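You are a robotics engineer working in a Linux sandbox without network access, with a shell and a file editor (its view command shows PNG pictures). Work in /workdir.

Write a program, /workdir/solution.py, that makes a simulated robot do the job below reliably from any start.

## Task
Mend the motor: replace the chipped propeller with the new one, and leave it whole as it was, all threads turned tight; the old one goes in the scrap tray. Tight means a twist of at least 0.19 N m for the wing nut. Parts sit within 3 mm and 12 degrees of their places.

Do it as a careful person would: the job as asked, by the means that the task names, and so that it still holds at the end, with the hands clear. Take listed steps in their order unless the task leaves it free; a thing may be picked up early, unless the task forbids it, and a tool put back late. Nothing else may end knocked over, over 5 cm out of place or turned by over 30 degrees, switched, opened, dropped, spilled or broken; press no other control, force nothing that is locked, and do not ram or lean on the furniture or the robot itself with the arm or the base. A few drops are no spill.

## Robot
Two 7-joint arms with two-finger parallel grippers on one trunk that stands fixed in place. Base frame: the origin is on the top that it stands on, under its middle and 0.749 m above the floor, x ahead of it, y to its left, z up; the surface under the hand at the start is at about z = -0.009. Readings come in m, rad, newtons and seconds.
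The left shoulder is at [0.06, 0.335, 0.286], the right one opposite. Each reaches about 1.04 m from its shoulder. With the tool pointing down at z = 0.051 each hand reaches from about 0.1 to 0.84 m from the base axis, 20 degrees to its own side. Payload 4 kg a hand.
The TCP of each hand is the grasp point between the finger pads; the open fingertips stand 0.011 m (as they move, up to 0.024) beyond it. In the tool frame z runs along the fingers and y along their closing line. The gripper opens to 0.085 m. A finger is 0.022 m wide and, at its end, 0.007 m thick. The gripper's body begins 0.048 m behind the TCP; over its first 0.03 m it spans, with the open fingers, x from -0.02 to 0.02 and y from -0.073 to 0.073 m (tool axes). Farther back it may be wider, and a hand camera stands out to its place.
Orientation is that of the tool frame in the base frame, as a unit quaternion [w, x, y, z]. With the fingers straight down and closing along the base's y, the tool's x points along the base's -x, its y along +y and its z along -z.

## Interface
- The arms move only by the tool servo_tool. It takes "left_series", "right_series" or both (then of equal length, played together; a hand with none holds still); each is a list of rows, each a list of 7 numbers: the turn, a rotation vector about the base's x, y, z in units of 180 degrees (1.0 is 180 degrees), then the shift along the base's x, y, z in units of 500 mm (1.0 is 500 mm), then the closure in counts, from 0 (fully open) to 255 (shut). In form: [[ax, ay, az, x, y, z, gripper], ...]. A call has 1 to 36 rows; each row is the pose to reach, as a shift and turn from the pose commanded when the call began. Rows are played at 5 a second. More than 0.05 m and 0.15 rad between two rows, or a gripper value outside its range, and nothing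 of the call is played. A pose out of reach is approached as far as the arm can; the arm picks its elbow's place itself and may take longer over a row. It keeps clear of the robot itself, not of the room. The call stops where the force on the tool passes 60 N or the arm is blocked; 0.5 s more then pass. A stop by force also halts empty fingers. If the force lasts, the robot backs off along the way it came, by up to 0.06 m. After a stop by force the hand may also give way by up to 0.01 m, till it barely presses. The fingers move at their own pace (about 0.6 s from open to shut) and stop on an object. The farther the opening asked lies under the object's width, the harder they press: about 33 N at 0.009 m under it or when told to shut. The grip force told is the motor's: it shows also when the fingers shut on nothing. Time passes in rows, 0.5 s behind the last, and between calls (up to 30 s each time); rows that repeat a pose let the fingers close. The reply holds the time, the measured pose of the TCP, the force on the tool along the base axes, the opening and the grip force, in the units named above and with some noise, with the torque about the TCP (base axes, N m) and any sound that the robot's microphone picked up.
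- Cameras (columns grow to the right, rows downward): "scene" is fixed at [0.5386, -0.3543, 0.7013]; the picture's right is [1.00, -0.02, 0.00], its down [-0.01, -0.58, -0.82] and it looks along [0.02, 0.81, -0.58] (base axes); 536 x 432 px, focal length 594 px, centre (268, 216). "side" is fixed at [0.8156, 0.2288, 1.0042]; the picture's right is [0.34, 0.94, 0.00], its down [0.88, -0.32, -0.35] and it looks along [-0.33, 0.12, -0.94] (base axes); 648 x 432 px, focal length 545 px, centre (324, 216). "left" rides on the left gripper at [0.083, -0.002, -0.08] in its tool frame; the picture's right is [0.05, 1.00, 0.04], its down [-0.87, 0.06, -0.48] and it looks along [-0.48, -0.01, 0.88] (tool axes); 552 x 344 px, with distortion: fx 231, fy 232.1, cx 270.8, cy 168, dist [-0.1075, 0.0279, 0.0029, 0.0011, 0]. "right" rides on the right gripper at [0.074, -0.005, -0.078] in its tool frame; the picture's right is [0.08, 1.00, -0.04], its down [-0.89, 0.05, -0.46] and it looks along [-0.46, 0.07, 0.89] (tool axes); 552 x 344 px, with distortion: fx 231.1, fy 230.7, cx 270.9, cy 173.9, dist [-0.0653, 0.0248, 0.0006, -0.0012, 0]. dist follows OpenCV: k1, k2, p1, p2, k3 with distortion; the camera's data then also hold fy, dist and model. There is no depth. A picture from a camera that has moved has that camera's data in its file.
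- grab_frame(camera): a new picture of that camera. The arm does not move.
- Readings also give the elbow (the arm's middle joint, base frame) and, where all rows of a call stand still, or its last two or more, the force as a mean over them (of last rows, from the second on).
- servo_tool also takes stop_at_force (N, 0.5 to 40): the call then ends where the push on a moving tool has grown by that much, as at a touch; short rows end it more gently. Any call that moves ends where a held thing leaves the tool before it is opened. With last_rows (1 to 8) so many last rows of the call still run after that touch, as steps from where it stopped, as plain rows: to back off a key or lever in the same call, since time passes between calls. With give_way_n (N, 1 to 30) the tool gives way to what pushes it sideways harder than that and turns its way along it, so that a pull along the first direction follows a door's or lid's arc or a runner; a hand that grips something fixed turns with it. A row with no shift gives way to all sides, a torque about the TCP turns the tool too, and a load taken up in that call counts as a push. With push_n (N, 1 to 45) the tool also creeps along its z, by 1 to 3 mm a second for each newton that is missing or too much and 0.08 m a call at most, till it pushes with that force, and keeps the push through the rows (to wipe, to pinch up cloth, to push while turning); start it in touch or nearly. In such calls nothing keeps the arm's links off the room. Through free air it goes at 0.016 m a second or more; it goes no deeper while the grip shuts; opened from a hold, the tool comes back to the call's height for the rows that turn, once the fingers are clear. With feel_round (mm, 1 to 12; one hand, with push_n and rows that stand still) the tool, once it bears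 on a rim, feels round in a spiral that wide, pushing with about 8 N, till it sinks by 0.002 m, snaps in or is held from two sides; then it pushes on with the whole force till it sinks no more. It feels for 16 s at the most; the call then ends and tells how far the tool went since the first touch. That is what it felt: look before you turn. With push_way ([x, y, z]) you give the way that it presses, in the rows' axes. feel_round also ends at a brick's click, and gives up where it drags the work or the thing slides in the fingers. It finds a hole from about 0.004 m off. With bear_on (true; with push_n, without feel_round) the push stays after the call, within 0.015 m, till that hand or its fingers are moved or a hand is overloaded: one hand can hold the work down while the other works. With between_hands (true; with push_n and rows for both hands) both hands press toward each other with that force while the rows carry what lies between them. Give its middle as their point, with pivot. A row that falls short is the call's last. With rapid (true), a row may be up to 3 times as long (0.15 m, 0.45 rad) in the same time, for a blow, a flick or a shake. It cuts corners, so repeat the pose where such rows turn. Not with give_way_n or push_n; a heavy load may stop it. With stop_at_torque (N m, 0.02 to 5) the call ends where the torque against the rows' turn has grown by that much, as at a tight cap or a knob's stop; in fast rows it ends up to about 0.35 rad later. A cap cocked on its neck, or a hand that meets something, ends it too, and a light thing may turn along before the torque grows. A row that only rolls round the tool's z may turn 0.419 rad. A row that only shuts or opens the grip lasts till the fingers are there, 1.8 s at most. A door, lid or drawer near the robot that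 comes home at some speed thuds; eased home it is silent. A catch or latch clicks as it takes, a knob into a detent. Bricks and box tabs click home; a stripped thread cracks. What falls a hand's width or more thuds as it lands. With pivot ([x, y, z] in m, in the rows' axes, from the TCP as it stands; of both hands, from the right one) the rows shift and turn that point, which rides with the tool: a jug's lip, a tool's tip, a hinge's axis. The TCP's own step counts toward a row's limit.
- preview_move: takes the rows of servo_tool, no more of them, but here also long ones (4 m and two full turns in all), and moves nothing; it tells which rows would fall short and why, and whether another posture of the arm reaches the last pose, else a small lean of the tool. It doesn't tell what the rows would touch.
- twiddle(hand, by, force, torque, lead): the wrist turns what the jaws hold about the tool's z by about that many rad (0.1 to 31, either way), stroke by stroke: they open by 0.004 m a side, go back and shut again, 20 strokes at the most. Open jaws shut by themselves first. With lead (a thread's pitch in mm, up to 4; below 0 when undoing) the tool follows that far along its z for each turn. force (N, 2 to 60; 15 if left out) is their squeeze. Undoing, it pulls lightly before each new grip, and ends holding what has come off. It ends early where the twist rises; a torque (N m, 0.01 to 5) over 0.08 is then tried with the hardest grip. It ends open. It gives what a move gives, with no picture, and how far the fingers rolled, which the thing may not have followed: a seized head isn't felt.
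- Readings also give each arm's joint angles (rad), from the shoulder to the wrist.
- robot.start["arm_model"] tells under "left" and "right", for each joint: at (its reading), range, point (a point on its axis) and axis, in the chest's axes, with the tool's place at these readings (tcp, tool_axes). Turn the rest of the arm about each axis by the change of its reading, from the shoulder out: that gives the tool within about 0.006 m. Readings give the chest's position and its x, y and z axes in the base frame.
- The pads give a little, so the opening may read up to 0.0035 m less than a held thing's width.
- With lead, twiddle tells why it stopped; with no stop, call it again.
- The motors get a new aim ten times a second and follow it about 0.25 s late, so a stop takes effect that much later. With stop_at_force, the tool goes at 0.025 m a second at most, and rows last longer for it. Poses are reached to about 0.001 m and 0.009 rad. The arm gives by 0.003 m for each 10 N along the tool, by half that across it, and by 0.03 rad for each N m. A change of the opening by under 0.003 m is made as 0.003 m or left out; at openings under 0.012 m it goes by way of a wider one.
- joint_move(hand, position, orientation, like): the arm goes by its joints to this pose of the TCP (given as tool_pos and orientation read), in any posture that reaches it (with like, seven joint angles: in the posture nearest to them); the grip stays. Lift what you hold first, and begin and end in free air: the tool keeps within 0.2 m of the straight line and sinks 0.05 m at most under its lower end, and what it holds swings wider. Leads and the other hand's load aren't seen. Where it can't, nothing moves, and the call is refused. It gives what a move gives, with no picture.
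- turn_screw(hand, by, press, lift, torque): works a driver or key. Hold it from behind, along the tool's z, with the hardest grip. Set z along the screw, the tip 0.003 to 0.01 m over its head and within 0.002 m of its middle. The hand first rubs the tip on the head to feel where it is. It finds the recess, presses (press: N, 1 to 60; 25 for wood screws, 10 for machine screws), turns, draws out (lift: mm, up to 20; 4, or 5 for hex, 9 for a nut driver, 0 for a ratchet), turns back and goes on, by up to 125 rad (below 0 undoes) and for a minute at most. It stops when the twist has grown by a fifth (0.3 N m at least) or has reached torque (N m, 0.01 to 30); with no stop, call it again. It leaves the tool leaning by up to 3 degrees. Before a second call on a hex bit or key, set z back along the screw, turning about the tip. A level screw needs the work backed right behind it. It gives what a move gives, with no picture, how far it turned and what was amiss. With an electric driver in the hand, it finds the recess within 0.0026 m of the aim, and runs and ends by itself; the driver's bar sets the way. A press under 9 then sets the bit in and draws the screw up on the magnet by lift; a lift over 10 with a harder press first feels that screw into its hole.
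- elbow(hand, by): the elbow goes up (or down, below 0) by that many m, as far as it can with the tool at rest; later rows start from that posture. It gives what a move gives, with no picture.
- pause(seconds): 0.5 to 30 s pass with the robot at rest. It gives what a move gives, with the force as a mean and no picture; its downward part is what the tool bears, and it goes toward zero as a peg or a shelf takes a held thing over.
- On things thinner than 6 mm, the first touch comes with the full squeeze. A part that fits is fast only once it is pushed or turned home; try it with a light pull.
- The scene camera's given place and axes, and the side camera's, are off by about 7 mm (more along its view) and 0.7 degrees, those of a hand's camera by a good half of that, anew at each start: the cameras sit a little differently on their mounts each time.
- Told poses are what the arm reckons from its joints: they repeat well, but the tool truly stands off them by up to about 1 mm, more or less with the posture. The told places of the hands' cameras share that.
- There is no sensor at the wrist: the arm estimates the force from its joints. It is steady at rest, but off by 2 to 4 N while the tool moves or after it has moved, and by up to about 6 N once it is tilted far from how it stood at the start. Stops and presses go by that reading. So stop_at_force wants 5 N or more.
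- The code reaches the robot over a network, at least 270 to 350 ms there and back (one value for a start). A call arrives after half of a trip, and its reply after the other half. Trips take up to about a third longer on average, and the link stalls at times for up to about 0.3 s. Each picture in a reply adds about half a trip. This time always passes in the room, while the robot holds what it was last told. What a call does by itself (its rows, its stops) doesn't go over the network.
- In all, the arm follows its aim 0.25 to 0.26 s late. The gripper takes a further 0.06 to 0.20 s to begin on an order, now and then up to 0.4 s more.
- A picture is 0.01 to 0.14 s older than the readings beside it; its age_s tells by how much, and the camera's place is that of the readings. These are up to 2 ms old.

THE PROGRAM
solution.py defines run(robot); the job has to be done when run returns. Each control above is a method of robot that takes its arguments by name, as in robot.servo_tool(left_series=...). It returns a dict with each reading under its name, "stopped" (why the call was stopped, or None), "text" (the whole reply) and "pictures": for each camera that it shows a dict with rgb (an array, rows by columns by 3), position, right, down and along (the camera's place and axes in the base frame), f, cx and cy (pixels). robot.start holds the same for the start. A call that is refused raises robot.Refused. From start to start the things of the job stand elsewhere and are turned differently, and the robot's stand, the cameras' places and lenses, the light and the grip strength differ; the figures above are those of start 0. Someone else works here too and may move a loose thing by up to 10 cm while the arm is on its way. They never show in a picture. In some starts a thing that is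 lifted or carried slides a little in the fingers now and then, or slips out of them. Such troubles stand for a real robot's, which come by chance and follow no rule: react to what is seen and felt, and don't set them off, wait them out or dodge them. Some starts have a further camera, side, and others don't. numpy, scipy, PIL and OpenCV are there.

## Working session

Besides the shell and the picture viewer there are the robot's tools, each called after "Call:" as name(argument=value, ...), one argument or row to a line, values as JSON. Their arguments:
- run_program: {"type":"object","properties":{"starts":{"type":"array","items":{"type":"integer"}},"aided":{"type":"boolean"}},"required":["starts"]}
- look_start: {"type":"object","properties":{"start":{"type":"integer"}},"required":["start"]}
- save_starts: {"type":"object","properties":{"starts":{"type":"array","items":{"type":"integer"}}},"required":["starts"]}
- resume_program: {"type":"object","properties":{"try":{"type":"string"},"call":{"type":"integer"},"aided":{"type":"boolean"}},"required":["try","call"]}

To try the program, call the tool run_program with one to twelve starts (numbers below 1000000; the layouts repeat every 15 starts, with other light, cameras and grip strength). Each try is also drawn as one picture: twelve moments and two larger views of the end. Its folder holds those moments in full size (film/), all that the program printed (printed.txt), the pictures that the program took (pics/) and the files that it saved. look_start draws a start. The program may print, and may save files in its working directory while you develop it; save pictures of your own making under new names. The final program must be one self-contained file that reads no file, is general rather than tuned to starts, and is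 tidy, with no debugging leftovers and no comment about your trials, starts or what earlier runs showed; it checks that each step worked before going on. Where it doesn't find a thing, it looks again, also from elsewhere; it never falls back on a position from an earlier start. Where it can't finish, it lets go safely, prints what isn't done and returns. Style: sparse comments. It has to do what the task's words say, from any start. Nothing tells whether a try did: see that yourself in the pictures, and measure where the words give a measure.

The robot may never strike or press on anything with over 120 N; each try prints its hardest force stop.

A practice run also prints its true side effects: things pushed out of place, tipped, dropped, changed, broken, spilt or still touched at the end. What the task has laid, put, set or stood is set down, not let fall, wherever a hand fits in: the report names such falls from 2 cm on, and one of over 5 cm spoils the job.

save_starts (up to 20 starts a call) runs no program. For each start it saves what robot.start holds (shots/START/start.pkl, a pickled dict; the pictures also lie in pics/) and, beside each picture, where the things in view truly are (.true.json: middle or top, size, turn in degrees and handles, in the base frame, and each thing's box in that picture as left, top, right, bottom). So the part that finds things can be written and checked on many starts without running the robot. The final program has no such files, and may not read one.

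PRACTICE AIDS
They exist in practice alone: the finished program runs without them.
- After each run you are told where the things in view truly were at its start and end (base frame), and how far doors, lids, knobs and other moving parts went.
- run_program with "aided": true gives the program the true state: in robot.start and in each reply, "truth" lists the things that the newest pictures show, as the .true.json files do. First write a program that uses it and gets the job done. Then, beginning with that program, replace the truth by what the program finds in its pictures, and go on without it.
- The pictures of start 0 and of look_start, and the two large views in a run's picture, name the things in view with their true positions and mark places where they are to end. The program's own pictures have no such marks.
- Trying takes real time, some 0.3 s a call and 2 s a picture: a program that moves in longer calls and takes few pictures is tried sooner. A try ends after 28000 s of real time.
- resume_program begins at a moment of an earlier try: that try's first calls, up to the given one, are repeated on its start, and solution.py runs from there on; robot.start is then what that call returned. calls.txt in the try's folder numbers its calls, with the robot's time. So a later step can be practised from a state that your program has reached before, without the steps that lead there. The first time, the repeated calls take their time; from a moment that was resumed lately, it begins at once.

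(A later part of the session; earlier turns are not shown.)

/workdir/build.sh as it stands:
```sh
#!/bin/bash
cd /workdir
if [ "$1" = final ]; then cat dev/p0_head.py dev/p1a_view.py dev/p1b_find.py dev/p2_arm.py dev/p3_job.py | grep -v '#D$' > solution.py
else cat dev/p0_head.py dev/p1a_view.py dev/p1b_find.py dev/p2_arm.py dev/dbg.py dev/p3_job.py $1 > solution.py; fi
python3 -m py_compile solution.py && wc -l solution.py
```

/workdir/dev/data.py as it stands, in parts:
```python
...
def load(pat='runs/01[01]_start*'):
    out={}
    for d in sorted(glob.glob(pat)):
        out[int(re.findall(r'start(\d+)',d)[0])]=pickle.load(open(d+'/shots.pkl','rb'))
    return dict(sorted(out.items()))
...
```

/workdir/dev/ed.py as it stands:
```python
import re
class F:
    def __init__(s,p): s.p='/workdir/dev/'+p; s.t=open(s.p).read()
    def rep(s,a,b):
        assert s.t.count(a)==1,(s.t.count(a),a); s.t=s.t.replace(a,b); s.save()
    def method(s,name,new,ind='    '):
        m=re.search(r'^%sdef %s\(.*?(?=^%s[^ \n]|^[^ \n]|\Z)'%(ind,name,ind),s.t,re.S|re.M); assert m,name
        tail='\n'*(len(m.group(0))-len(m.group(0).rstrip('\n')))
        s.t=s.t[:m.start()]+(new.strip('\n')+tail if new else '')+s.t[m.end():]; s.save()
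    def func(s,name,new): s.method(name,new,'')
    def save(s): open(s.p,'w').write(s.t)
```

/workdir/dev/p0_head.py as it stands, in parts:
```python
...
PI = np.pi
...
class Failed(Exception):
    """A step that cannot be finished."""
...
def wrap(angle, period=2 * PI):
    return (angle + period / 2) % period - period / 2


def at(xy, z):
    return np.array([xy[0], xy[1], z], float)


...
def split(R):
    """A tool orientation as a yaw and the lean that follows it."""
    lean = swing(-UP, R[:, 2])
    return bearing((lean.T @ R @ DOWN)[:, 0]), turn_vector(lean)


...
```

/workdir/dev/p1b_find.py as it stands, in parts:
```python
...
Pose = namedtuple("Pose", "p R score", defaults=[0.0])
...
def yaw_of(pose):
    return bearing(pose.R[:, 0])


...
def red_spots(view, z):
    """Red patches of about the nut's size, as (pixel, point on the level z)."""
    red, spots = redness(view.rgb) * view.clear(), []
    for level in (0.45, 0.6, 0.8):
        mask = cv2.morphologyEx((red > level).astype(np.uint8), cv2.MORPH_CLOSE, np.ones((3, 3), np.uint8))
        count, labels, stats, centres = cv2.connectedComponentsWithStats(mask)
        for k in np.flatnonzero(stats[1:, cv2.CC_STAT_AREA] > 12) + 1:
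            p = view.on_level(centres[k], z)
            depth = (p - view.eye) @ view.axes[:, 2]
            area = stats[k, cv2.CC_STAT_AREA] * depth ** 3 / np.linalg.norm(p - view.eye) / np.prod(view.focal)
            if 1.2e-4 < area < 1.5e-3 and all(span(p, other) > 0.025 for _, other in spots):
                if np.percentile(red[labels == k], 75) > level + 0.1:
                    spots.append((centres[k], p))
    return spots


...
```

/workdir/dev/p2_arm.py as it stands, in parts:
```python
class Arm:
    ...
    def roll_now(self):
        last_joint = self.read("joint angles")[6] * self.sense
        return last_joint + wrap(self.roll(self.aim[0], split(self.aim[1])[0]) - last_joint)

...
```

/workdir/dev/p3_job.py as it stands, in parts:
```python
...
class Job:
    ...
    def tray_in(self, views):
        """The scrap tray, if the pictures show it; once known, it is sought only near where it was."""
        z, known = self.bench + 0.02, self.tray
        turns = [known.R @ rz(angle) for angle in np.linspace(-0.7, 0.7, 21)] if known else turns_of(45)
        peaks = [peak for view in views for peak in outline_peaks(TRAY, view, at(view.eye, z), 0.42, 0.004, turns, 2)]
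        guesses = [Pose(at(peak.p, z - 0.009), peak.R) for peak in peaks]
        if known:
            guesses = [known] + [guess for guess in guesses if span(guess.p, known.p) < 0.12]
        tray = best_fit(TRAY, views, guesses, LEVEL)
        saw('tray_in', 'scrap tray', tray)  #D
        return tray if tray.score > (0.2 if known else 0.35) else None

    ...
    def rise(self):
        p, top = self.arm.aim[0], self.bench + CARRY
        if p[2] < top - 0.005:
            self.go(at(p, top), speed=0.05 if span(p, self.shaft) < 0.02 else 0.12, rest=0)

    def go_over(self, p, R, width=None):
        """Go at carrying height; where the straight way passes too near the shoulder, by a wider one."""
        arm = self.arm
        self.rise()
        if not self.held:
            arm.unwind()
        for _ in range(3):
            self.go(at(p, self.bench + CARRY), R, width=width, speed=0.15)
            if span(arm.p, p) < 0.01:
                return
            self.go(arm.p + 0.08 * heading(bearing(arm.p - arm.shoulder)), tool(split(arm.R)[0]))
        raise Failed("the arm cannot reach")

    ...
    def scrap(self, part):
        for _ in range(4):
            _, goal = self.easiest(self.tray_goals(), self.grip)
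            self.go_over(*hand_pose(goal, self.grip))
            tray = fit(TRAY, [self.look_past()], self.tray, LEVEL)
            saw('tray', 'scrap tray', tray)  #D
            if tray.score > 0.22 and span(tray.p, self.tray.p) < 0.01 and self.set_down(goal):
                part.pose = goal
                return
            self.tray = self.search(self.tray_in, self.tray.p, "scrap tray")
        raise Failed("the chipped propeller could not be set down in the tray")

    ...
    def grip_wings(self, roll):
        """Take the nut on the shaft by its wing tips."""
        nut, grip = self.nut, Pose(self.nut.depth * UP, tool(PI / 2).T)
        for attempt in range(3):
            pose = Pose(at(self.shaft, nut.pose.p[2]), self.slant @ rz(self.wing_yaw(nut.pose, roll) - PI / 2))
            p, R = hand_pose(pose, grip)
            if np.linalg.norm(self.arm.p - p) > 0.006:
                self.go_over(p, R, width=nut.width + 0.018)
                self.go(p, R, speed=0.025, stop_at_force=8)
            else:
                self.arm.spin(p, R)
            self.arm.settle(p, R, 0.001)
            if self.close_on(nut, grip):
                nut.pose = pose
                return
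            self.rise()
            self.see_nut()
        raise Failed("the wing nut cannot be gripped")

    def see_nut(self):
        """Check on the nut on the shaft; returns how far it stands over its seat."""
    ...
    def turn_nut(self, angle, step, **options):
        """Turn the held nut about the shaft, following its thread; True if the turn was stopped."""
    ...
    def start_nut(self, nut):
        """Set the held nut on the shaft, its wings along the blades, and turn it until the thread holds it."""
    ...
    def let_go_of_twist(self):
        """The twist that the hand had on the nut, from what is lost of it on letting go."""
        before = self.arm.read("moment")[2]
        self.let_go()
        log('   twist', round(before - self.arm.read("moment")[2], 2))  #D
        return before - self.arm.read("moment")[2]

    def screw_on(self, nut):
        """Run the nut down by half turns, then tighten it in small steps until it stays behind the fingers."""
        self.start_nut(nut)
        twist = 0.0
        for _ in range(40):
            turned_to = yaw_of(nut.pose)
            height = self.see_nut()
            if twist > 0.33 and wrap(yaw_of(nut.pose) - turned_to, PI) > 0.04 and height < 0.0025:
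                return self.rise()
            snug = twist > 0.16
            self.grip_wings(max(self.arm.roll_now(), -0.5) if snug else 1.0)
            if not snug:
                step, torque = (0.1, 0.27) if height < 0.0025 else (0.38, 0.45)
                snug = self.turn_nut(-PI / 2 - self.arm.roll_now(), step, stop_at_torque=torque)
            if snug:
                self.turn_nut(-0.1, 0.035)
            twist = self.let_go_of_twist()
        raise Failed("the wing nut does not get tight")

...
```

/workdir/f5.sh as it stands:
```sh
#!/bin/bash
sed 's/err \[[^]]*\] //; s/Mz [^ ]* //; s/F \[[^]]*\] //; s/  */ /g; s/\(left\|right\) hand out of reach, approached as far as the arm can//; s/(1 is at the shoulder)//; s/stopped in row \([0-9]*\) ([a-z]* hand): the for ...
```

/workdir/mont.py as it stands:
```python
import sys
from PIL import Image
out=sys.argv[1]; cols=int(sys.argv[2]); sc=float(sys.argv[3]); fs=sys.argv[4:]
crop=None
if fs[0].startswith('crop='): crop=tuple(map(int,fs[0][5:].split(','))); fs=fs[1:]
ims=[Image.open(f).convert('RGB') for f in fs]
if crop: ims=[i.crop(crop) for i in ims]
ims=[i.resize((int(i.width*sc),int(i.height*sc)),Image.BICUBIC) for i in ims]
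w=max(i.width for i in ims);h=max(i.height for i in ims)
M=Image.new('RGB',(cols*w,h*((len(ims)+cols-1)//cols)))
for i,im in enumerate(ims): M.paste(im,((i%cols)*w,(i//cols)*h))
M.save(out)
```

```bash
cd /workdir/dev && cat > _e.py <<'EOF'
from ed import F
f=F('p3_job.py')
f.method('screw_on','''    def screw_on(self, nut):
        """Run the nut down by half turns, then tighten it in small steps until it no longer follows."""
        self.start_nut(nut)
        twist, height = 0.0, self.see_nut()
        for _ in range(40):
            snug, before = twist > 0.16, yaw_of(nut.pose)
            step, torque = (0.1, 0.27) if height < 0.0025 else (0.38, 0.45)
            self.grip_wings(max(self.arm.roll_now(), -0.5) if snug else 1.0)
            if snug or self.turn_nut(-PI / 2 - self.arm.roll_now(), step, stop_at_torque=torque):
                self.turn_nut(-0.1, 0.035)
            twist, height = self.let_go_of_twist(), self.see_nut()
            if snug and twist > 0.33 and height < 0.0025 and wrap(before - yaw_of(nut.pose), PI) < 0.05:
                print(f"The wing nut stands against a twist of {twist:.2f} N m.")
                return self.rise()
        raise Failed("the wing nut does not get tight")
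''')
f.rep("if tray.score > 0.22 and","if tray.score > 0.18 and")
f.rep("return tray if tray.score > (0.2 if known else 0.35) else None","return tray if tray.score > (0.2 if known else 0.38) else None")
f.rep('''        for attempt in range(3):
            pose = Pose(at(self.shaft''','''        for _ in range(3):
            pose = Pose(at(self.shaft''')
F('p1b_find.py').rep("count, labels, stats, centres","_, labels, stats, centres")
EOF
python3 _e.py; cd ..; ./build.sh; for s in 380 384 389; do echo "== $s"; grep -B7 -A12 "STATE drop" runs/054_start$s/log.txt | ./f5.sh 150; done
```

```text
1487 solution.py
== 380
again chipped propeller #28 [0.5956 0.5933 0.0156] yaw -30.9 tilt 0.0 score 0.65 ERR [ 0.6 0.3 -0.4] yaw -0.9 tilt 0
STATE mount_new propeller t=282.3 [-0.26 0.801 0.424 1.114 -0.316 1.286 1.45 ]
== take new propeller
 go t=287.1 p [0.422 0.2234 0.1769] yaw 174.2 roll 0.18 lean [0. 0.] open 0.0767 
again new propeller #29 [0.4229 0.2251 0.0121] yaw 8.6 tilt 0.0 score 0.67 ERR [-0.1 0.1 0.1] yaw -0.4 tilt 0
 reach t=290.1 p [0.4232 0.2245 0.0778] yaw 173.7 roll 0.17 lean [0. 0.1] open 0.0767 
again new propeller #30 [0.4215 0.2265 0.0121] yaw 7.4 tilt 0.0 score 0.01 ERR [ 21.5 -65.5 0.1] yaw -2.6 tilt 0
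STATE drop290 t=290.1 [ 0.63 0.548 0.485 2.065 -0.428 0.63 0.257]
 go t=292.7 p [0.4225 0.225 0.177 ] yaw 173.7 roll 0.17 lean [-0.1 0.1] open 0.0767 
part_in new propeller #33 [0.4001 0.2931 0.0121] yaw 9.9 tilt 0.0 score 0.71 ERR [0.1 1.1 0.1] yaw -0.1 tilt 0
part_in new propeller #33 [0. 0. 0.0121] yaw 0.0 tilt 0.0 score 0.00 ERR [-400. -292. 0.1] yaw -10.0 tilt 0
== take new propeller
 go t=321.4 p [0.3945 0.2906 0.1771] yaw -155.0 roll 0.55 lean [ 1.2 -2.8] open 0.0764 
again new propeller #34 [0.4003 0.2921 0.0121] yaw 9.9 tilt 0.0 score 0.67 ERR [0.3 0.1 0.1] yaw -0.1 tilt 0
 reach t=324.2 p [0.3972 0.2907 0.0778] yaw -155.0 roll 0.55 lean [ 1.3 -2.8] open 0.0764 
again new propeller #35 [0.4 0.2924 0.0121] yaw 9.9 tilt 0.0 score 0.65 ERR [0. 0.4 0.1] yaw -0.1 tilt 0
 reach t=328.1 p [0.3992 0.292 0.023 ] yaw -155.2 roll 0.55 lean [ 1.3 -2.8] open 0.0764 
again new propeller #36 [0.3994 0.2923 0.0121] yaw 10.2 tilt 0.0 score 0.61 ERR [-0.6 0.3 0.1] yaw 0.2 tilt 0
 eased t=330.3 p [0.3993 0.2919 0.0231] yaw -155.2 roll 0.55 lean [ 1.2 -2.8] open 0.052 
 closed t=332.0 p [0.3993 0.2919 0.0232] yaw -155.2 roll 0.55 lean [ 1.3 -2.8] open 0.0504 
== 384
== take washer
 go t=320.4 p [0.5265 0.1945 0.1776] yaw -107.7 roll 1.54 lean [0. 0.] open 0.0529 
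again washer #33 [0.5272 0.1945 0.0004] yaw 122.8 tilt 0.0 score 0.76 ERR [ 0.2 -0.5 0.4] yaw 4.8 tilt 0
 reach t=323.5 p [0.5264 0.1948 0.0764] yaw -107.7 roll 1.54 lean [0. 0.] open 0.0529 
again washer #34 [0.5273 0.1948 0.0004] yaw 127.4 tilt 0.0 score 0.70 ERR [ 0.3 -0.2 0.4] yaw 9.4 tilt 0
 reach t=327.7 p [0.5265 0.1945 0.0214] yaw -107.7 roll 1.54 lean [0. 0.] open 0.0529 
again washer #35 [0.528 0.1942 0.0004] yaw 127.9 tilt 0.0 score 0.04 ERR [-72. -59.8 0.4] yaw 13.9 tilt 0
STATE drop327 t=327.7 [ 0.85 0.997 0.976 1.738 -0.991 0.983 -0.733]
 go t=331.1 p [0.5267 0.1951 0.1782] yaw -107.7 roll 1.54 lean [-0. -0.2] open 0.0529 
part_in washer #38 [0.6006 0.253 0.0004] yaw 14.5 tilt 0.0 score 0.79 ERR [ 0.6 -1. 0.4] yaw 80.5 tilt 0
part_in washer #38 [0.425 0.4265 0.0223] yaw 107.9 tilt 99.0 score 0.48 ERR [-175. 172.5 22.3] yaw -6.1 tilt 0
== take washer
 go t=358.1 p [0.6002 0.2533 0.1775] yaw -135.6 roll 0.92 lean [-0.1 -0. ] open 0.0524 
again washer #39 [0.6003 0.2531 0.0004] yaw 24.4 tilt 0.0 score 0.83 ERR [ 0.3 -0.9 0.4] yaw -89.6 tilt 0
 reach t=361.2 p [0.6002 0.2529 0.0767] yaw -135.7 roll 0.92 lean [-0.1 -0. ] open 0.0524 
again washer #40 [0.6001 0.2535 0.0004] yaw 11.1 tilt 0.0 score 0.75 ERR [ 0.1 -0.5 0.4] yaw 77.1 tilt 0
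 reach t=365.3 p [0.5996 0.2536 0.0217] yaw -135.7 roll 0.92 lean [-0.1 -0. ] open 0.0524 
again washer #41 [0.6002 0.2534 0.0004] yaw 5.9 tilt 0.0 score 0.65 ERR [ 0.2 -0.6 0.4] yaw 71.9 tilt 0
 eased t=367.7 p [0.5997 0.2535 0.0218] yaw -135.7 roll 0.92 lean [-0.2 -0.2] open 0.0284 
 closed t=369.0 p [0.5997 0.2535 0.0219] yaw -135.7 roll 0.92 lean [-0.2 -0.2] open 0.026 
== 389
== take washer
 go t=334.7 p [0.6127 0.2625 0.1749] yaw 176.1 roll 0.05 lean [0. 0.1] open 0.0528 
again washer #35 [ 0.6132 0.2623 -0.0024] yaw -45.3 tilt 0.0 score 0.72 ERR [ 0.2 -1.7 0.6] yaw -13.3 tilt 0
 reach t=337.5 p [0.6128 0.2623 0.0738] yaw 175.6 roll 0.05 lean [0. 0.1] open 0.0528 
again washer #36 [ 0.6138 0.2629 -0.0024] yaw -39.4 tilt 0.0 score 0.68 ERR [ 0.8 -1.1 0.6] yaw -7.4 tilt 0
 reach t=341.4 p [0.6136 0.2633 0.0187] yaw 175.6 roll 0.05 lean [0. 0.1] open 0.0528 
again washer #37 [ 0.6125 0.264 -0.0024] yaw -39.4 tilt 0.0 score 0.03 ERR [-54.5 -55. 0.6] yaw -0.4 tilt 0
STATE drop341 t=341.4 [ 0.284 0.916 0.3 1.438 -0.321 0.838 0.195]
 go t=344.5 p [0.614 0.2632 0.1759] yaw 175.6 roll 0.05 lean [0. 0.] open 0.0528 
part_in washer #40 [ 0.6668 0.3185 -0.0024] yaw -6.4 tilt 0.0 score 0.73 ERR [-0.2 -0.5 0.6] yaw 32.6 tilt 0
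part_in washer #40 [0.4991 0.3755 0.0107] yaw 152.8 tilt 82.1 score 0.37 ERR [-167.9 56.5 13.7] yaw 11.8 tilt 0
== take washer
 go t=371.0 p [0.6671 0.3185 0.1755] yaw 173.9 roll -0.09 lean [-0.1 0. ] open 0.0524 
again washer #41 [ 0.6668 0.3179 -0.0024] yaw 6.3 tilt 0.0 score 0.75 ERR [-0.2 -1.1 0.6] yaw 45.3 tilt 0
 reach t=373.9 p [0.6664 0.3179 0.0738] yaw 173.8 roll -0.09 lean [-0.1 0. ] open 0.0524 
again washer #42 [ 0.667 0.3183 -0.0024] yaw -1.4 tilt 0.0 score 0.68 ERR [-0. -0.7 0.6] yaw 37.6 tilt 0
 reach t=377.8 p [0.667 0.3185 0.0187] yaw 173.8 roll -0.09 lean [-0.1 0. ] open 0.0524 
again washer #43 [ 0.6667 0.3186 -0.0024] yaw -6.9 tilt 0.0 score 0.59 ERR [-0.3 -0.4 0.6] yaw 32.1 tilt 0
 eased t=379.8 p [0.6671 0.3185 0.019 ] yaw 173.8 roll -0.09 lean [-0.1 0. ] open 0.0284 
 closed t=381.0 p [0.6671 0.3185 0.019 ] yaw 173.8 roll -0.09 lean [-0.1 0. ] open 0.0272 
```

```bash
cd /workdir && ./build.sh final && awk 'length>120' solution.py | wc -l && grep -c "#D" solution.py; cp dev/p3_job.py dev/p3_job.bak4
```

```text
1405 solution.py
0
0
```

Call:
run_program(
  starts=[1000,1001,1002,1003,1004,1005,1006,1007,1008,1009,1010,1011],
)

```text
start 1000: the program ran to its end; ended at 594 s after 290 calls; force stops 0; side effects: none; picture: runs/055_start1000/film.png
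truly, at the start (base frame, m): new propeller middle [0.252, 0.343, 0.007], turned -7.0 degrees; zinc anode washer middle [0.484, 0.414, 0.099], turned 49.0 degrees; wing nut middle [0.484, 0.414, 0.114], turned 49.0 degrees; chipped propeller middle [0.484, 0.414, 0.077], turned 49.0 degrees; scrap tray top [0.604, 0.547, -0.006], turned 43.0 degrees; leaflet middle [0.36, 0.69, 0.123], turned 52.0 degrees; scrap tray middle [0.604, 0.547, 0.001], turned 43.0 degrees
truly, at the end (base frame, m): new propeller middle [0.483, 0.413, 0.077], turned 49.0 degrees; zinc anode washer middle [0.484, 0.413, 0.099], turned 34.0 degrees; wing nut middle [0.484, 0.414, 0.114], turned -133.0 degrees; chipped propeller middle [0.601, 0.55, 0.011], turned -46.0 degrees; scrap tray top [0.604, 0.547, -0.006], turned 43.0 degrees; scrap tray middle [0.604, 0.547, 0.001], turned 43.0 degrees; leaflet middle [0.36, 0.69, 0.123], turned 52.0 degrees
The wing nut stands against a twist of 0.70 N m.
The propeller is replaced and the wing nut is tight.

start 1001: the program ran to its end; ended at 805 s after 349 calls; force stops 0; side effects: none; picture: runs/055_start1001/film.png
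truly, at the start (base frame, m): new propeller middle [0.158, -0.123, 0.015], turned 176.0 degrees; zinc anode washer middle [0.23, -0.372, 0.107], turned -84.0 degrees; wing nut middle [0.23, -0.372, 0.122], turned -84.0 degrees; chipped propeller middle [0.23, -0.372, 0.085], turned -84.0 degrees; scrap tray top [0.275, -0.565, 0.002], turned -93.0 degrees; leaflet middle [0.516, -0.246, 0.131], turned -80.0 degrees; scrap tray middle [0.275, -0.565, 0.009], turned -93.0 degrees; yellow plug middle [0.367, 0.099, 0.006], turned -104.0 degrees
truly, at the end (base frame, m): new propeller middle [0.23, -0.373, 0.085], turned 96.0 degrees; zinc anode washer middle [0.23, -0.372, 0.107], turned -65.0 degrees; wing nut middle [0.398, -0.141, 0.009], turned -72.0 degrees; chipped propeller middle [0.279, -0.563, 0.019], turned -3.0 degrees; scrap tray top [0.275, -0.565, 0.002], turned -93.0 degrees; leaflet middle [0.599, -0.244, 0.131], turned -97.0 degrees; yellow plug middle [0.367, 0.099, 0.006], turned -104.0 degrees
The washer is not where it should be; looking for it.
The wing nut is not where it should be; looking for it.
The wing nut is not where it should be; looking for it.
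The wing nut is not where it should be; looking for it.
The wing nut is not where it should be; looking for it.
The wing nut is not where it should be; looking for it.
The wing nut is not where it should be; looking for it.
Stopped: the wing nut keeps getting away. Not done: screw the wing nut tight, check the scrap tray.

start 1002: the program ran to its end; ended at 590 s after 288 calls; force stops 0; side effects: none; picture: runs/055_start1002/film.png
truly, at the start (base frame, m): new propeller middle [0.289, 0.248, 0.011], turned -62.0 degrees; zinc anode washer middle [0.429, 0.416, 0.103], turned 51.0 degrees; wing nut middle [0.429, 0.416, 0.12], turned -42.0 degrees; chipped propeller middle [0.429, 0.416, 0.081], turned 51.0 degrees; scrap tray top [0.548, 0.584, -0.003], turned 38.0 degrees; leaflet middle [0.175, 0.644, 0.127], turned 49.0 degrees; scrap tray middle [0.548, 0.584, 0.005], turned 38.0 degrees
truly, at the end (base frame, m): new propeller middle [0.429, 0.417, 0.081], turned 50.0 degrees; zinc anode washer middle [0.429, 0.417, 0.103], turned 23.0 degrees; wing nut middle [0.429, 0.416, 0.118], turned 49.0 degrees; chipped propeller middle [0.549, 0.584, 0.015], turned 128.0 degrees; scrap tray top [0.548, 0.584, -0.003], turned 38.0 degrees; scrap tray middle [0.548, 0.584, 0.005], turned 38.0 degrees; leaflet middle [0.175, 0.644, 0.127], turned 49.0 degrees
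The new propeller is not where it should be; looking for it.
The wing nut is not where it should be; looking for it.
The wing nut stands against a twist of 0.55 N m.
The propeller is replaced and the wing nut is tight.

start 1003: the program ran to its end; ended at 575 s after 280 calls; force stops 0; side effects: none; picture: runs/055_start1003/film.png
truly, at the start (base frame, m): new propeller middle [0.35, 0.271, 0.008], turned -32.0 degrees; zinc anode washer middle [0.512, 0.374, 0.1], turned 45.0 degrees; wing nut middle [0.512, 0.374, 0.115], turned 45.0 degrees; chipped propeller middle [0.512, 0.374, 0.078], turned 45.0 degrees; scrap tray top [0.64, 0.497, -0.005], turned 52.0 degrees; leaflet middle [0.309, 0.563, 0.124], turned 50.0 degrees; scrap tray middle [0.64, 0.497, 0.002], turned 52.0 degrees
truly, at the end (base frame, m): new propeller middle [0.512, 0.375, 0.078], turned 45.0 degrees; zinc anode washer middle [0.513, 0.374, 0.1], turned 53.0 degrees; wing nut middle [0.512, 0.374, 0.115], turned -136.0 degrees; chipped propeller middle [0.64, 0.497, 0.012], turned -38.0 degrees; scrap tray top [0.64, 0.497, -0.005], turned 52.0 degrees; scrap tray middle [0.64, 0.497, 0.002], turned 52.0 degrees; leaflet middle [0.309, 0.563, 0.124], turned 50.0 degrees
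The wing nut stands against a twist of 0.67 N m.
The propeller is replaced and the wing nut is tight.

start 1004: the program ran to its end; ended at 543 s after 269 calls; force stops 0; side effects: none; picture: runs/055_start1004/film.png
truly, at the start (base frame, m): new propeller middle [0.305, 0.239, 0.01], turned 150.0 degrees; zinc anode washer middle [0.523, 0.398, 0.101], turned 44.0 degrees; wing nut middle [0.523, 0.398, 0.117], turned 44.0 degrees; chipped propeller middle [0.523, 0.398, 0.08], turned 44.0 degrees; scrap tray top [0.664, 0.549, -0.004], turned 52.0 degrees; leaflet middle [0.288, 0.587, 0.125], turned 35.0 degrees; scrap tray middle [0.664, 0.549, 0.004], turned 52.0 degrees
truly, at the end (base frame, m): new propeller middle [0.523, 0.398, 0.08], turned -136.0 degrees; zinc anode washer middle [0.523, 0.399, 0.101], turned 41.0 degrees; wing nut middle [0.523, 0.398, 0.117], turned -137.0 degrees; chipped propeller middle [0.663, 0.548, 0.014], turned -38.0 degrees; scrap tray top [0.664, 0.549, -0.004], turned 52.0 degrees; scrap tray middle [0.664, 0.549, 0.004], turned 52.0 degrees; leaflet middle [0.288, 0.587, 0.125], turned 35.0 degrees
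The wing nut stands against a twist of 0.87 N m.
The propeller is replaced and the wing nut is tight.

start 1005: the program ran to its end; ended at 553 s after 272 calls; force stops 0; side effects: none; picture: runs/055_start1005/film.png
truly, at the start (base frame, m): new propeller middle [0.381, 0.322, 0.008], turned -70.0 degrees; zinc anode washer middle [0.505, 0.412, 0.099], turned 46.0 degrees; wing nut middle [0.505, 0.412, 0.114], turned 46.0 degrees; chipped propeller middle [0.505, 0.412, 0.078], turned 46.0 degrees; scrap tray top [0.649, 0.559, -0.006], turned 54.0 degrees; leaflet middle [0.399, 0.677, 0.123], turned 47.0 degrees
truly, at the end (base frame, m): new propeller middle [0.505, 0.411, 0.078], turned 46.0 degrees; zinc anode washer middle [0.505, 0.412, 0.099], turned 30.0 degrees; wing nut middle [0.505, 0.412, 0.114], turned -135.0 degrees; chipped propeller middle [0.649, 0.559, 0.012], turned -36.0 degrees; scrap tray top [0.649, 0.559, -0.006], turned 54.0 degrees; scrap tray middle [0.649, 0.559, 0.002], turned 54.0 degrees; leaflet middle [0.399, 0.677, 0.123], turned 47.0 degrees
The wing nut stands against a twist of 0.76 N m.
The propeller is replaced and the wing nut is tight.

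start 1006: the program ran to its end; ended at 587 s after 284 calls; force stops 0; side effects: none; picture: runs/055_start1006/film.png
truly, at the start (base frame, m): new propeller middle [0.288, 0.158, 0.009], turned -179.0 degrees; zinc anode washer middle [0.444, 0.307, 0.1], turned 44.0 degrees; wing nut middle [0.444, 0.307, 0.117], turned -48.0 degrees; chipped propeller middle [0.444, 0.307, 0.079], turned 44.0 degrees; scrap tray top [0.601, 0.43, -0.005], turned 26.0 degrees; leaflet middle [0.257, 0.589, 0.124], turned 49.0 degrees; scrap tray middle [0.601, 0.43, 0.003], turned 26.0 degrees
truly, at the end (base frame, m): new propeller middle [0.444, 0.308, 0.079], turned -136.0 degrees; zinc anode washer middle [0.444, 0.307, 0.1], turned 51.0 degrees; wing nut middle [0.444, 0.307, 0.116], turned -137.0 degrees; chipped propeller middle [0.601, 0.429, 0.013], turned -64.0 degrees; scrap tray top [0.601, 0.43, -0.005], turned 26.0 degrees; scrap tray middle [0.601, 0.43, 0.003], turned 26.0 degrees; leaflet middle [0.257, 0.589, 0.124], turned 49.0 degrees
The wing nut is not where it should be; looking for it.
The wing nut stands against a twist of 0.83 N m.
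The propeller is replaced and the wing nut is tight.

start 1007: the program ran to its end; ended at 494 s after 246 calls; force stops 0; side effects: none; picture: runs/055_start1007/film.png
truly, at the start (base frame, m): new propeller middle [0.257, 0.358, 0.008], turned 137.0 degrees; zinc anode washer middle [0.467, 0.462, 0.1], turned 50.0 degrees; wing nut middle [0.467, 0.462, 0.118], turned -19.0 degrees; chipped propeller middle [0.467, 0.462, 0.078], turned 50.0 degrees; scrap tray top [0.575, 0.6, -0.005], turned 31.0 degrees; leaflet middle [0.225, 0.701, 0.124], turned 56.0 degrees
truly, at the end (base frame, m): new propeller middle [0.467, 0.462, 0.078], turned -130.0 degrees; zinc anode washer middle [0.466, 0.462, 0.1], turned 33.0 degrees; wing nut middle [0.467, 0.462, 0.115], turned -131.0 degrees; chipped propeller middle [0.576, 0.6, 0.012], turned 120.0 degrees; scrap tray top [0.575, 0.6, -0.005], turned 31.0 degrees; scrap tray middle [0.575, 0.6, 0.002], turned 31.0 degrees; leaflet middle [0.225, 0.701, 0.124], turned 56.0 degrees
The wing nut stands against a twist of 0.74 N m.
The propeller is replaced and the wing nut is tight.

start 1008: the program ran to its end; ended at 615 s after 293 calls; force stops 0; side effects: none; picture: runs/055_start1008/film.png
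truly, at the start (base frame, m): new propeller middle [0.281, 0.29, 0.011], turned -41.0 degrees; zinc anode washer middle [0.5, 0.37, 0.103], turned 44.0 degrees; wing nut middle [0.5, 0.37, 0.118], turned 44.0 degrees; chipped propeller middle [0.5, 0.37, 0.081], turned 44.0 degrees; scrap tray top [0.621, 0.512, -0.002], turned 33.0 degrees; leaflet middle [0.36, 0.656, 0.127], turned 31.0 degrees; scrap tray middle [0.621, 0.512, 0.005], turned 33.0 degrees
truly, at the end (base frame, m): new propeller middle [0.5, 0.37, 0.081], turned 44.0 degrees; zinc anode washer middle [0.5, 0.37, 0.103], turned -8.0 degrees; wing nut middle [0.5, 0.37, 0.118], turned -137.0 degrees; chipped propeller middle [0.621, 0.511, 0.015], turned -57.0 degrees; scrap tray top [0.622, 0.512, -0.002], turned 33.0 degrees; scrap tray middle [0.622, 0.512, 0.005], turned 33.0 degrees; leaflet middle [0.36, 0.656, 0.127], turned 31.0 degrees
The new propeller is not where it should be; looking for it.
The wing nut stands against a twist of 0.52 N m.
The propeller is replaced and the wing nut is tight.

start 1009: the program ran to its end; ended at 744 s after 352 calls; force stops 0; side effects: none; picture: runs/055_start1009/film.png
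truly, at the start (base frame, m): new propeller middle [0.478, 0.155, 0.01], turned -42.0 degrees; zinc anode washer middle [0.532, 0.378, 0.101], turned 43.0 degrees; wing nut middle [0.532, 0.378, 0.117], turned -139.0 degrees; chipped propeller middle [0.532, 0.378, 0.08], turned 43.0 degrees; scrap tray top [0.667, 0.496, -0.004], turned 50.0 degrees; leaflet middle [0.369, 0.677, 0.126], turned 45.0 degrees; yellow plug middle [0.111, 0.157, 0.001], turned 62.0 degrees
truly, at the end (base frame, m): new propeller middle [0.532, 0.378, 0.08], turned 43.0 degrees; zinc anode washer middle [0.531, 0.378, 0.101], turned 29.0 degrees; wing nut middle [0.532, 0.378, 0.117], turned 42.0 degrees; chipped propeller middle [0.668, 0.496, 0.014], turned -40.0 degrees; scrap tray top [0.667, 0.496, -0.004], turned 50.0 degrees; scrap tray middle [0.667, 0.496, 0.004], turned 50.0 degrees; leaflet middle [0.369, 0.677, 0.126], turned 45.0 degrees
The wing nut is not where it should be; looking for it.
The wing nut stands against a twist of 0.67 N m.
The propeller is replaced and the wing nut is tight.

start 1010: the program ran to its end; ended at 532 s after 268 calls; force stops 0; side effects: none; picture: runs/055_start1010/film.png
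truly, at the start (base frame, m): new propeller middle [0.423, 0.225, 0.012], turned -171.0 degrees; zinc anode washer middle [0.467, 0.446, 0.104], turned 52.0 degrees; wing nut middle [0.467, 0.446, 0.119], turned 52.0 degrees; chipped propeller middle [0.467, 0.446, 0.082], turned 52.0 degrees; scrap tray top [0.595, 0.594, -0.001], turned 60.0 degrees; leaflet middle [0.231, 0.627, 0.128], turned 38.0 degrees; scrap tray middle [0.595, 0.594, 0.006], turned 60.0 degrees
truly, at the end (base frame, m): new propeller middle [0.467, 0.446, 0.082], turned -128.0 degrees; zinc anode washer middle [0.468, 0.446, 0.104], turned 41.0 degrees; wing nut middle [0.467, 0.446, 0.119], turned -129.0 degrees; chipped propeller middle [0.595, 0.592, 0.016], turned -30.0 degrees; scrap tray top [0.595, 0.594, -0.001], turned 60.0 degrees; scrap tray middle [0.595, 0.594, 0.006], turned 60.0 degrees; leaflet middle [0.231, 0.627, 0.128], turned 38.0 degrees
The wing nut stands against a twist of 0.66 N m.
The propeller is replaced and the wing nut is tight.

start 1011: the program ran to its end; ended at 664 s after 327 calls; force stops 0; side effects: none; picture: runs/055_start1011/film.png
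truly, at the start (base frame, m): new propeller middle [0.244, -0.322, 0.016], turned 113.0 degrees; zinc anode washer middle [0.209, -0.601, 0.108], turned -88.0 degrees; wing nut middle [0.209, -0.601, 0.126], turned -119.0 degrees; chipped propeller middle [0.209, -0.601, 0.086], turned -88.0 degrees; scrap tray top [0.214, -0.81, 0.002], turned -96.0 degrees; yellow plug middle [0.396, -0.123, 0.007], turned -133.0 degrees; scrap tray middle [0.214, -0.81, 0.01], turned -96.0 degrees
truly, at the end (base frame, m): new propeller middle [0.208, -0.601, 0.086], turned -89.0 degrees; zinc anode washer middle [0.209, -0.602, 0.108], turned -171.0 degrees; wing nut middle [0.209, -0.601, 0.123], turned -90.0 degrees; chipped propeller middle [0.216, -0.81, 0.02], turned -6.0 degrees; scrap tray top [0.214, -0.81, 0.002], turned -96.0 degrees; scrap tray middle [0.214, -0.81, 0.01], turned -96.0 degrees; leaflet middle [0.487, -0.519, 0.132], turned -95.0 degrees
The wing nut is not where it should be; looking for it.
The new propeller is not where it should be; looking for it.
The wing nut stands against a twist of 0.67 N m.
The propeller is replaced and the wing nut is tight.
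```

View /workdir/runs/055_start1001/film.png

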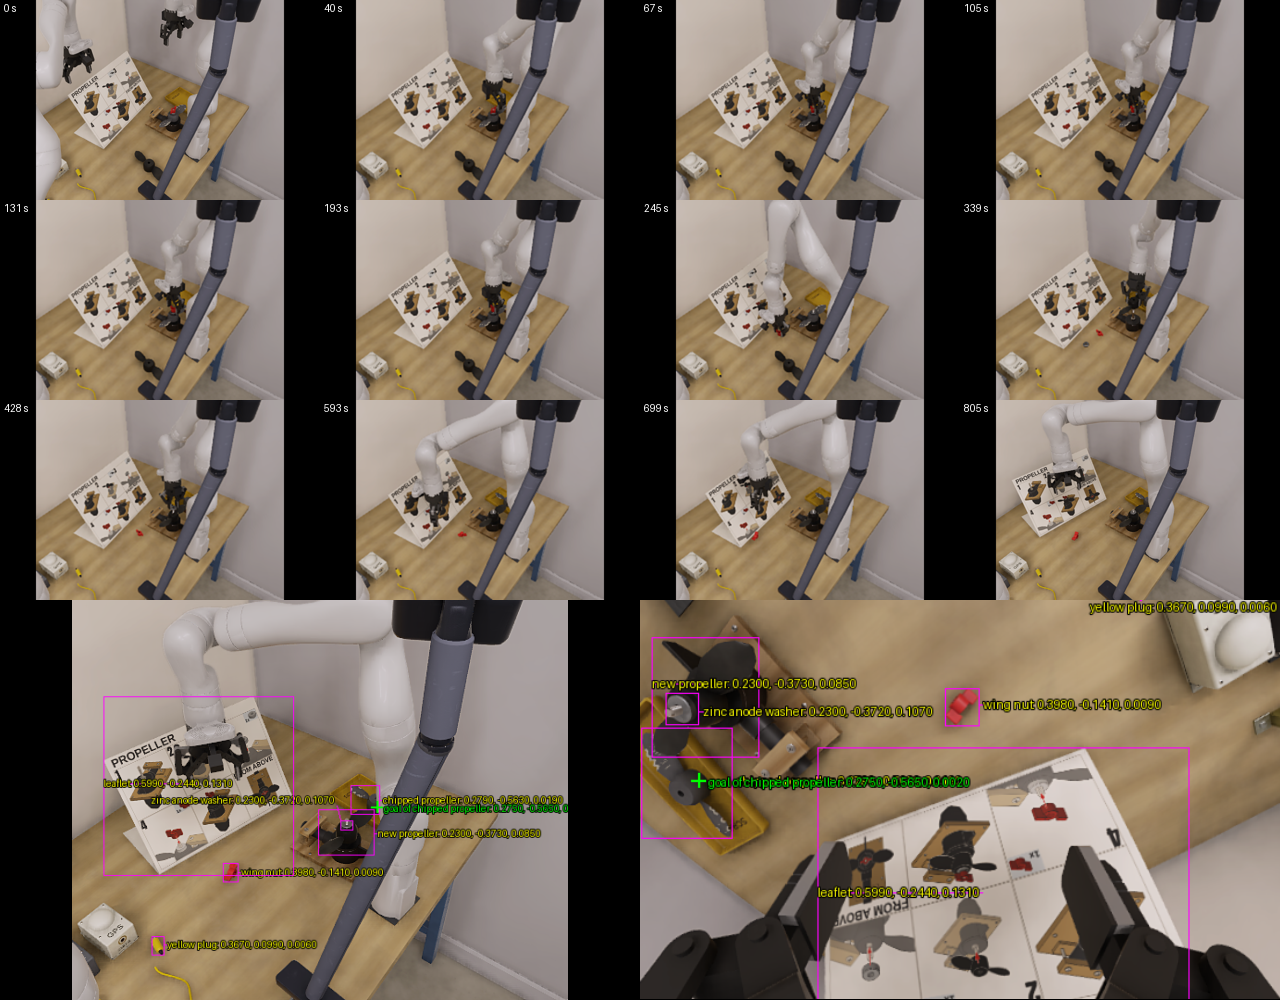

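```bash
cd /workdir && cp solution.py dev/final_055.py && ./build.sh
```

```text
1487 solution.py
```

Call:
run_program(
  starts=[1001],
  aided=true,
)

```text
start 1001: the program ran to its end; ended at 616 s after 274 calls; force stops 0; side effects: none; picture: runs/056_start1001/film.png
truly, at the start (base frame, m): new propeller middle [0.158, -0.123, 0.015], turned 176.0 degrees; zinc anode washer middle [0.23, -0.372, 0.107], turned -84.0 degrees; wing nut middle [0.23, -0.372, 0.122], turned -84.0 degrees; chipped propeller middle [0.23, -0.372, 0.085], turned -84.0 degrees; scrap tray top [0.275, -0.565, 0.002], turned -93.0 degrees; leaflet middle [0.516, -0.246, 0.131], turned -80.0 degrees; scrap tray middle [0.275, -0.565, 0.009], turned -93.0 degrees; yellow plug middle [0.367, 0.099, 0.006], turned -104.0 degrees
truly, at the end (base frame, m): new propeller middle [0.23, -0.372, 0.085], turned 96.0 degrees; zinc anode washer middle [0.23, -0.373, 0.107], turned -88.0 degrees; wing nut middle [0.23, -0.372, 0.122], turned -85.0 degrees; chipped propeller middle [0.279, -0.564, 0.019], turned -3.0 degrees; scrap tray top [0.275, -0.565, 0.002], turned -93.0 degrees; scrap tray middle [0.275, -0.565, 0.009], turned -93.0 degrees; leaflet middle [0.516, -0.246, 0.131], turned -80.0 degrees
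The wing nut stands against a twist of 0.80 N m.
The propeller is replaced and the wing nut is tight.
```

```bash
cd /workdir && ls runs/055_start1001/pics/*.png | tail -n 52 | xargs -n1 basename | tr '\n' ' '; echo; python3 - <<'EOF'
import json,glob,numpy as np
calls={int(l.split()[0]):l.split()[1] for l in open('runs/055_start1001/calls.txt') if l.split()[0].isdigit()}
for f in sorted(glob.glob('runs/055_start1001/pics/*_right.json'))[-52:]:
    j=json.load(open(f)); n=int(f.split('/')[-1][:3]); print(n,calls.get(n),np.round(j['position'],3),np.round(j['along'],2))
EOF
```

```text
207_right.png 210_right.png 212_right.png 215_right.png 217_right.png 220_right.png 229_right.png 236_right.png 239_right.png 241_right.png 243_right.png 245_right.png 257_right.png 259_right.png 262_right.png 265_right.png 267_right.png 269_right.png 276_right.png 278_right.png 285_right.png 287_right.png 289_right.png 297_right.png 299_right.png 305_right.png 307_right.png 316_right.png 319_right.png 321_right.png 324_right.png 326_right.png 328_right.png 340_right.png 342_right.png 344_right.png 348_right.png 350_right.png 352_right.png 363_right.png 365_right.png 368_right.png 371_right.png 373_right.png 379_right.png 381_right.png 383_right.png 386_right.png 388_right.png 394_right.png 396_right.png 398_right.png 
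207 450.8 [ 0.253 -0.106  0.303] [ 0.44 -0.25 -0.86]
210 456.0 [ 0.392 -0.097  0.303] [-0.44 -0.26 -0.86]
212 459.9 [ 0.33  -0.223  0.303] [ 0.    0.51 -0.86]
215 466.8 [0.363 0.001 0.256] [-0.27 -0.53 -0.81]
217 471.9 [ 0.361 -0.004  0.155] [-0.27 -0.53 -0.81]
220 477.2 [ 0.358 -0.009  0.1  ] [-0.27 -0.53 -0.81]
229 501.7 [ 0.313 -0.412  0.256] [-0.52  0.28 -0.81]
236 515.2 [ 0.314 -0.41   0.204] [-0.53  0.27 -0.81]
239 523.1 [ 0.313 -0.41   0.257] [-0.53  0.27 -0.81]
241 530.9 [ 0.327 -0.151  0.266] [-0.04 -0.5  -0.86]
243 534.0 [ 0.327 -0.152  0.166] [-0.04 -0.5  -0.86]
245 537.7 [ 0.327 -0.152  0.111] [-0.05 -0.5  -0.86]
257 560.8 [ 0.221 -0.257  0.303] [ 0.22 -0.45 -0.86]
259 564.7 [ 0.342 -0.329  0.303] [-0.51  0.03 -0.86]
262 568.1 [ 0.219 -0.398  0.303] [ 0.29  0.42 -0.86]
265 575.7 [ 0.334 -0.149  0.26 ] [-0.43 -0.36 -0.82]
267 580.2 [ 0.329 -0.15   0.157] [-0.43 -0.37 -0.83]
269 583.0 [ 0.329 -0.155  0.101] [-0.44 -0.36 -0.82]
276 610.8 [ 0.369 -0.312  0.256] [-0.26  0.53 -0.8 ]
278 615.4 [ 0.369 -0.312  0.133] [-0.26  0.53 -0.8 ]
285 626.6 [ 0.236 -0.072  0.207] [ 0.41 -0.8  -0.45]
287 630.6 [ 0.246 -0.104  0.097] [ 0.45 -0.77 -0.45]
289 633.9 [ 0.264 -0.128  0.05 ] [ 0.43 -0.78 -0.45]
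297 651.9 [ 0.288 -0.214  0.294] [ 0.41 -0.19 -0.89]
299 666.5 [ 0.289 -0.212  0.274] [ 0.41 -0.19 -0.89]
305 674.8 [ 0.288 -0.122  0.295] [ 0.41 -0.19 -0.89]
307 678.0 [ 0.288 -0.123  0.165] [ 0.41 -0.19 -0.89]
316 698.5 [ 0.329 -0.19   0.303] [-0.05  0.5  -0.86]
319 704.1 [ 0.379 -0.059  0.303] [-0.41 -0.3  -0.86]
321 722.5 [ 0.24  -0.081  0.303] [ 0.47 -0.21 -0.86]
324 725.7 [ 0.336 -0.157  0.265] [-0.21 -0.46 -0.86]
326 729.3 [ 0.338 -0.158  0.163] [-0.21 -0.46 -0.86]
328 736.4 [ 0.338 -0.159  0.109] [-0.21 -0.46 -0.86]
340 771.8 [ 0.223 -0.089  0.304] [ 0.47 -0.2  -0.86]
342 778.8 [ 0.36  -0.063  0.303] [-0.4  -0.3  -0.86]
344 783.9 [ 0.313 -0.196  0.303] [-0.06  0.5  -0.86]
348 801.6 [ 0.395 -0.349  0.242] [ 0.05  0.71 -0.7 ]
350 None [ 0.394 -0.334  0.141] [ 0.06  0.71 -0.71]
352 None [ 0.395 -0.322  0.088] [ 0.05  0.71 -0.71]
363 None [ 0.363 -0.266  0.304] [ 0.09  0.5  -0.86]
365 None [ 0.448 -0.154  0.303] [-0.48 -0.17 -0.86]
368 None [ 0.309 -0.137  0.303] [ 0.39 -0.33 -0.86]
371 None [ 0.581 -0.082  0.201] [-0.88 -0.25 -0.39]
373 None [ 0.546 -0.086  0.09 ] [-0.87 -0.29 -0.39]
379 None [ 0.394 -0.222  0.303] [ 0.05  0.5  -0.86]
381 None [ 0.47  -0.104  0.304] [-0.46 -0.21 -0.86]
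383 None [ 0.33  -0.098  0.304] [ 0.41 -0.29 -0.86]
386 None [ 0.582 -0.083  0.199] [-0.89 -0.24 -0.38]
388 None [ 0.547 -0.086  0.088] [-0.88 -0.29 -0.38]
394 None [ 0.393 -0.222  0.304] [ 0.05  0.5  -0.86]
396 None [ 0.469 -0.104  0.303] [-0.46 -0.21 -0.86]
398 None [ 0.328 -0.097  0.302] [ 0.41 -0.3  -0.86]
```

```bash
cd /workdir && python3 mont.py v/m.png 4 0.62 runs/055_start1001/pics/{241,245,257,265,269,276,278,289,297,299,305,307,316,326,328,340,348,352,363,371}_right.png
```

```text
(no output)
```

View /workdir/v/m.png

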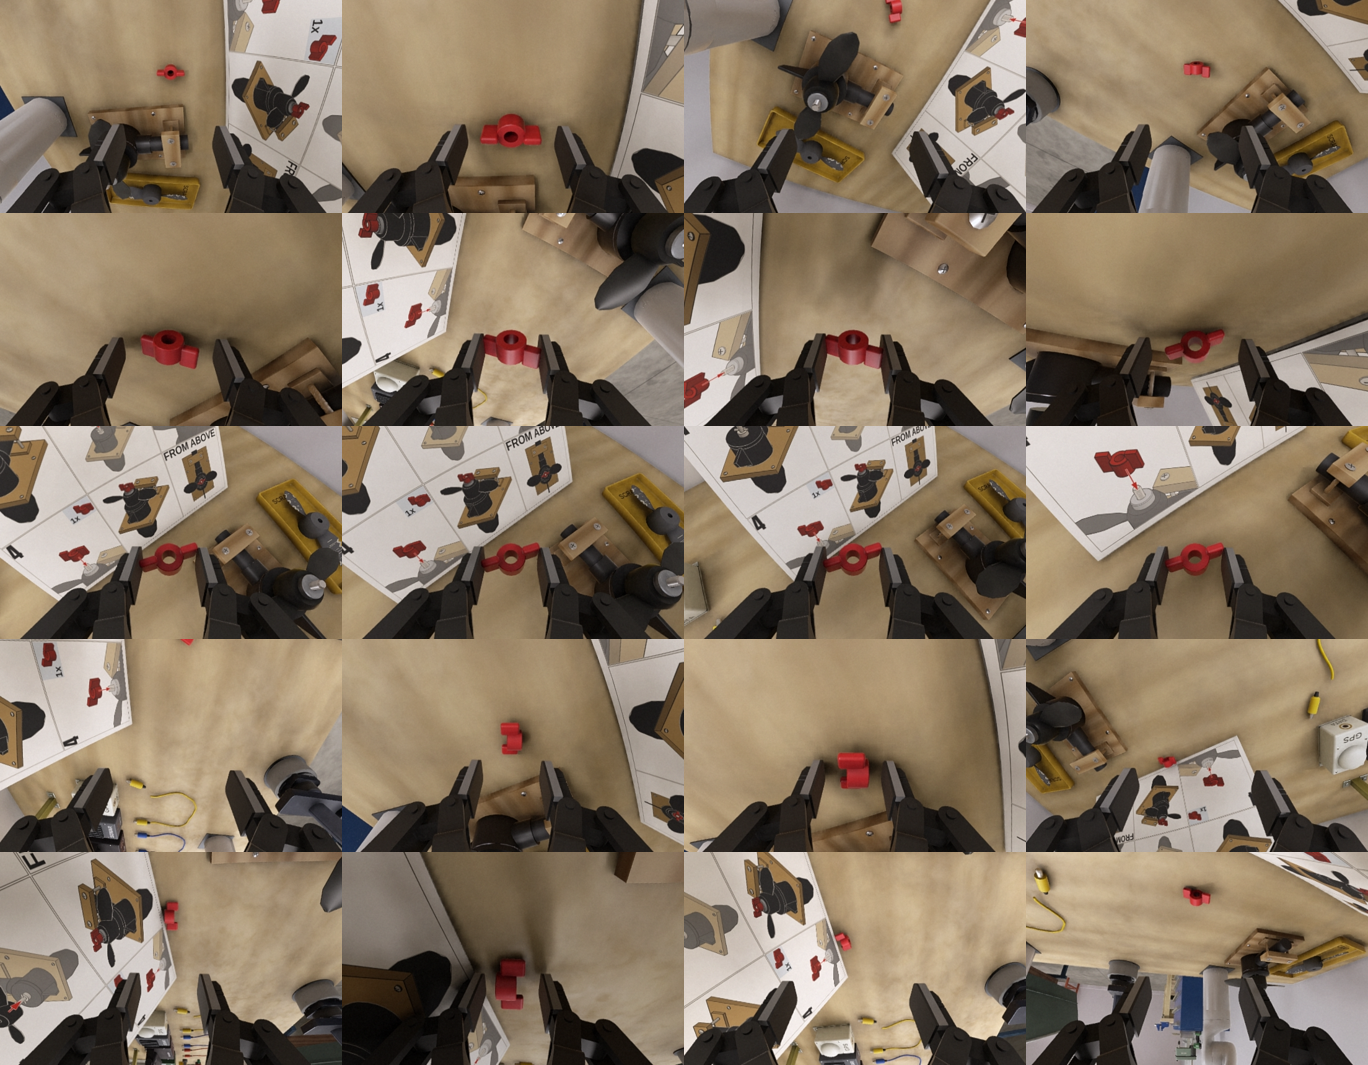

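```bash
cd /workdir && head -3 runs/055_start1001/calls.txt; awk '$1>=205' runs/055_start1001/calls.txt | sed 's/ s servo_tool//; s/ s grab_frame/G/; s/ s joint_move/J/' | tr '\n' '|'; echo; ls runs/055_start1001/pics/*.png | wc -l; grep -c grab runs/055_start1001/calls.txt
```

```text
1 1.6 s servo_tool
2 5.1 s joint_move
3 6.7 s servo_tool
205 447.7G|206 449.1|207 450.8|208 452.0|209 453.8|210 456.0|211 458.5|212 459.9|213 461.1|214 462.7|215 466.8|216 467.1G|217 471.9|218 472.2G|219 476.9|220 477.2G|221 484.7|222 490.9|223 491.2G|224 493.8|225 494.1G|226 497.7|227 498.0G|228 499.8|229 501.7|230 503.6|231 505.8|232 510.0|233 510.3G|234 513.1|235 513.4G|236 515.2|237 519.0|238 520.5|239 523.1|240 530.6|241 530.9G|242 533.5|243 534.0G|244 537.4|245 537.7G|246 539.1|247 540.4|248 542.2|249 543.9|250 545.7|251 548.0|252 554.0|253 554.3G|254 555.9|255 556.2G|256 557.8|257 560.8|258 562.7|259 564.7|260 565.0G|261 567.8|262 568.1G|263 569.7|264 573.1|265 575.7|266 578.8|267 580.2|268 581.4|269 583.0|270 587.9|271 588.2G|272 592.9|273 593.2G|274 598.0|275 598.3G|276 610.8|277 615.0|278 615.4G|279 617.9|280 618.3G|281 621.8|282 622.1G|283 623.5|284 625.4|285 626.6|286 628.4|287 630.6|288 632.5|289 633.9|290 635.3|291 636.9|292 641.2|293 641.5G|294 646.5|295 646.8G|296 651.5|297 651.9G|298 663.8|299 666.5|300 666.8G|301 669.4|302 669.8G|303 673.1|304 673.5G|305 674.8|306 676.8|307 678.0|308 679.9|309 682.2|310 685.1|311 686.5|312 688.0|313 689.6|314 693.4|315 693.7G|316 698.5|317 698.8G|318 703.8|319 704.1G|320 716.4|321 722.5|322 722.8G|323 725.4|324 725.7G|325 728.1|326 729.3|327 731.0|328 736.4|329 736.7G|330 741.5|331 741.8G|332 746.8|333 747.1G|334 758.6|335 764.9|336 765.2G|337 767.8|338 768.1G|339 770.5|340 771.8|341 773.4|342 778.8|343 779.1G|344 783.9|345 784.2G|346 789.2|347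 789.5G|348 801.6|349 804.4|
94
90
```

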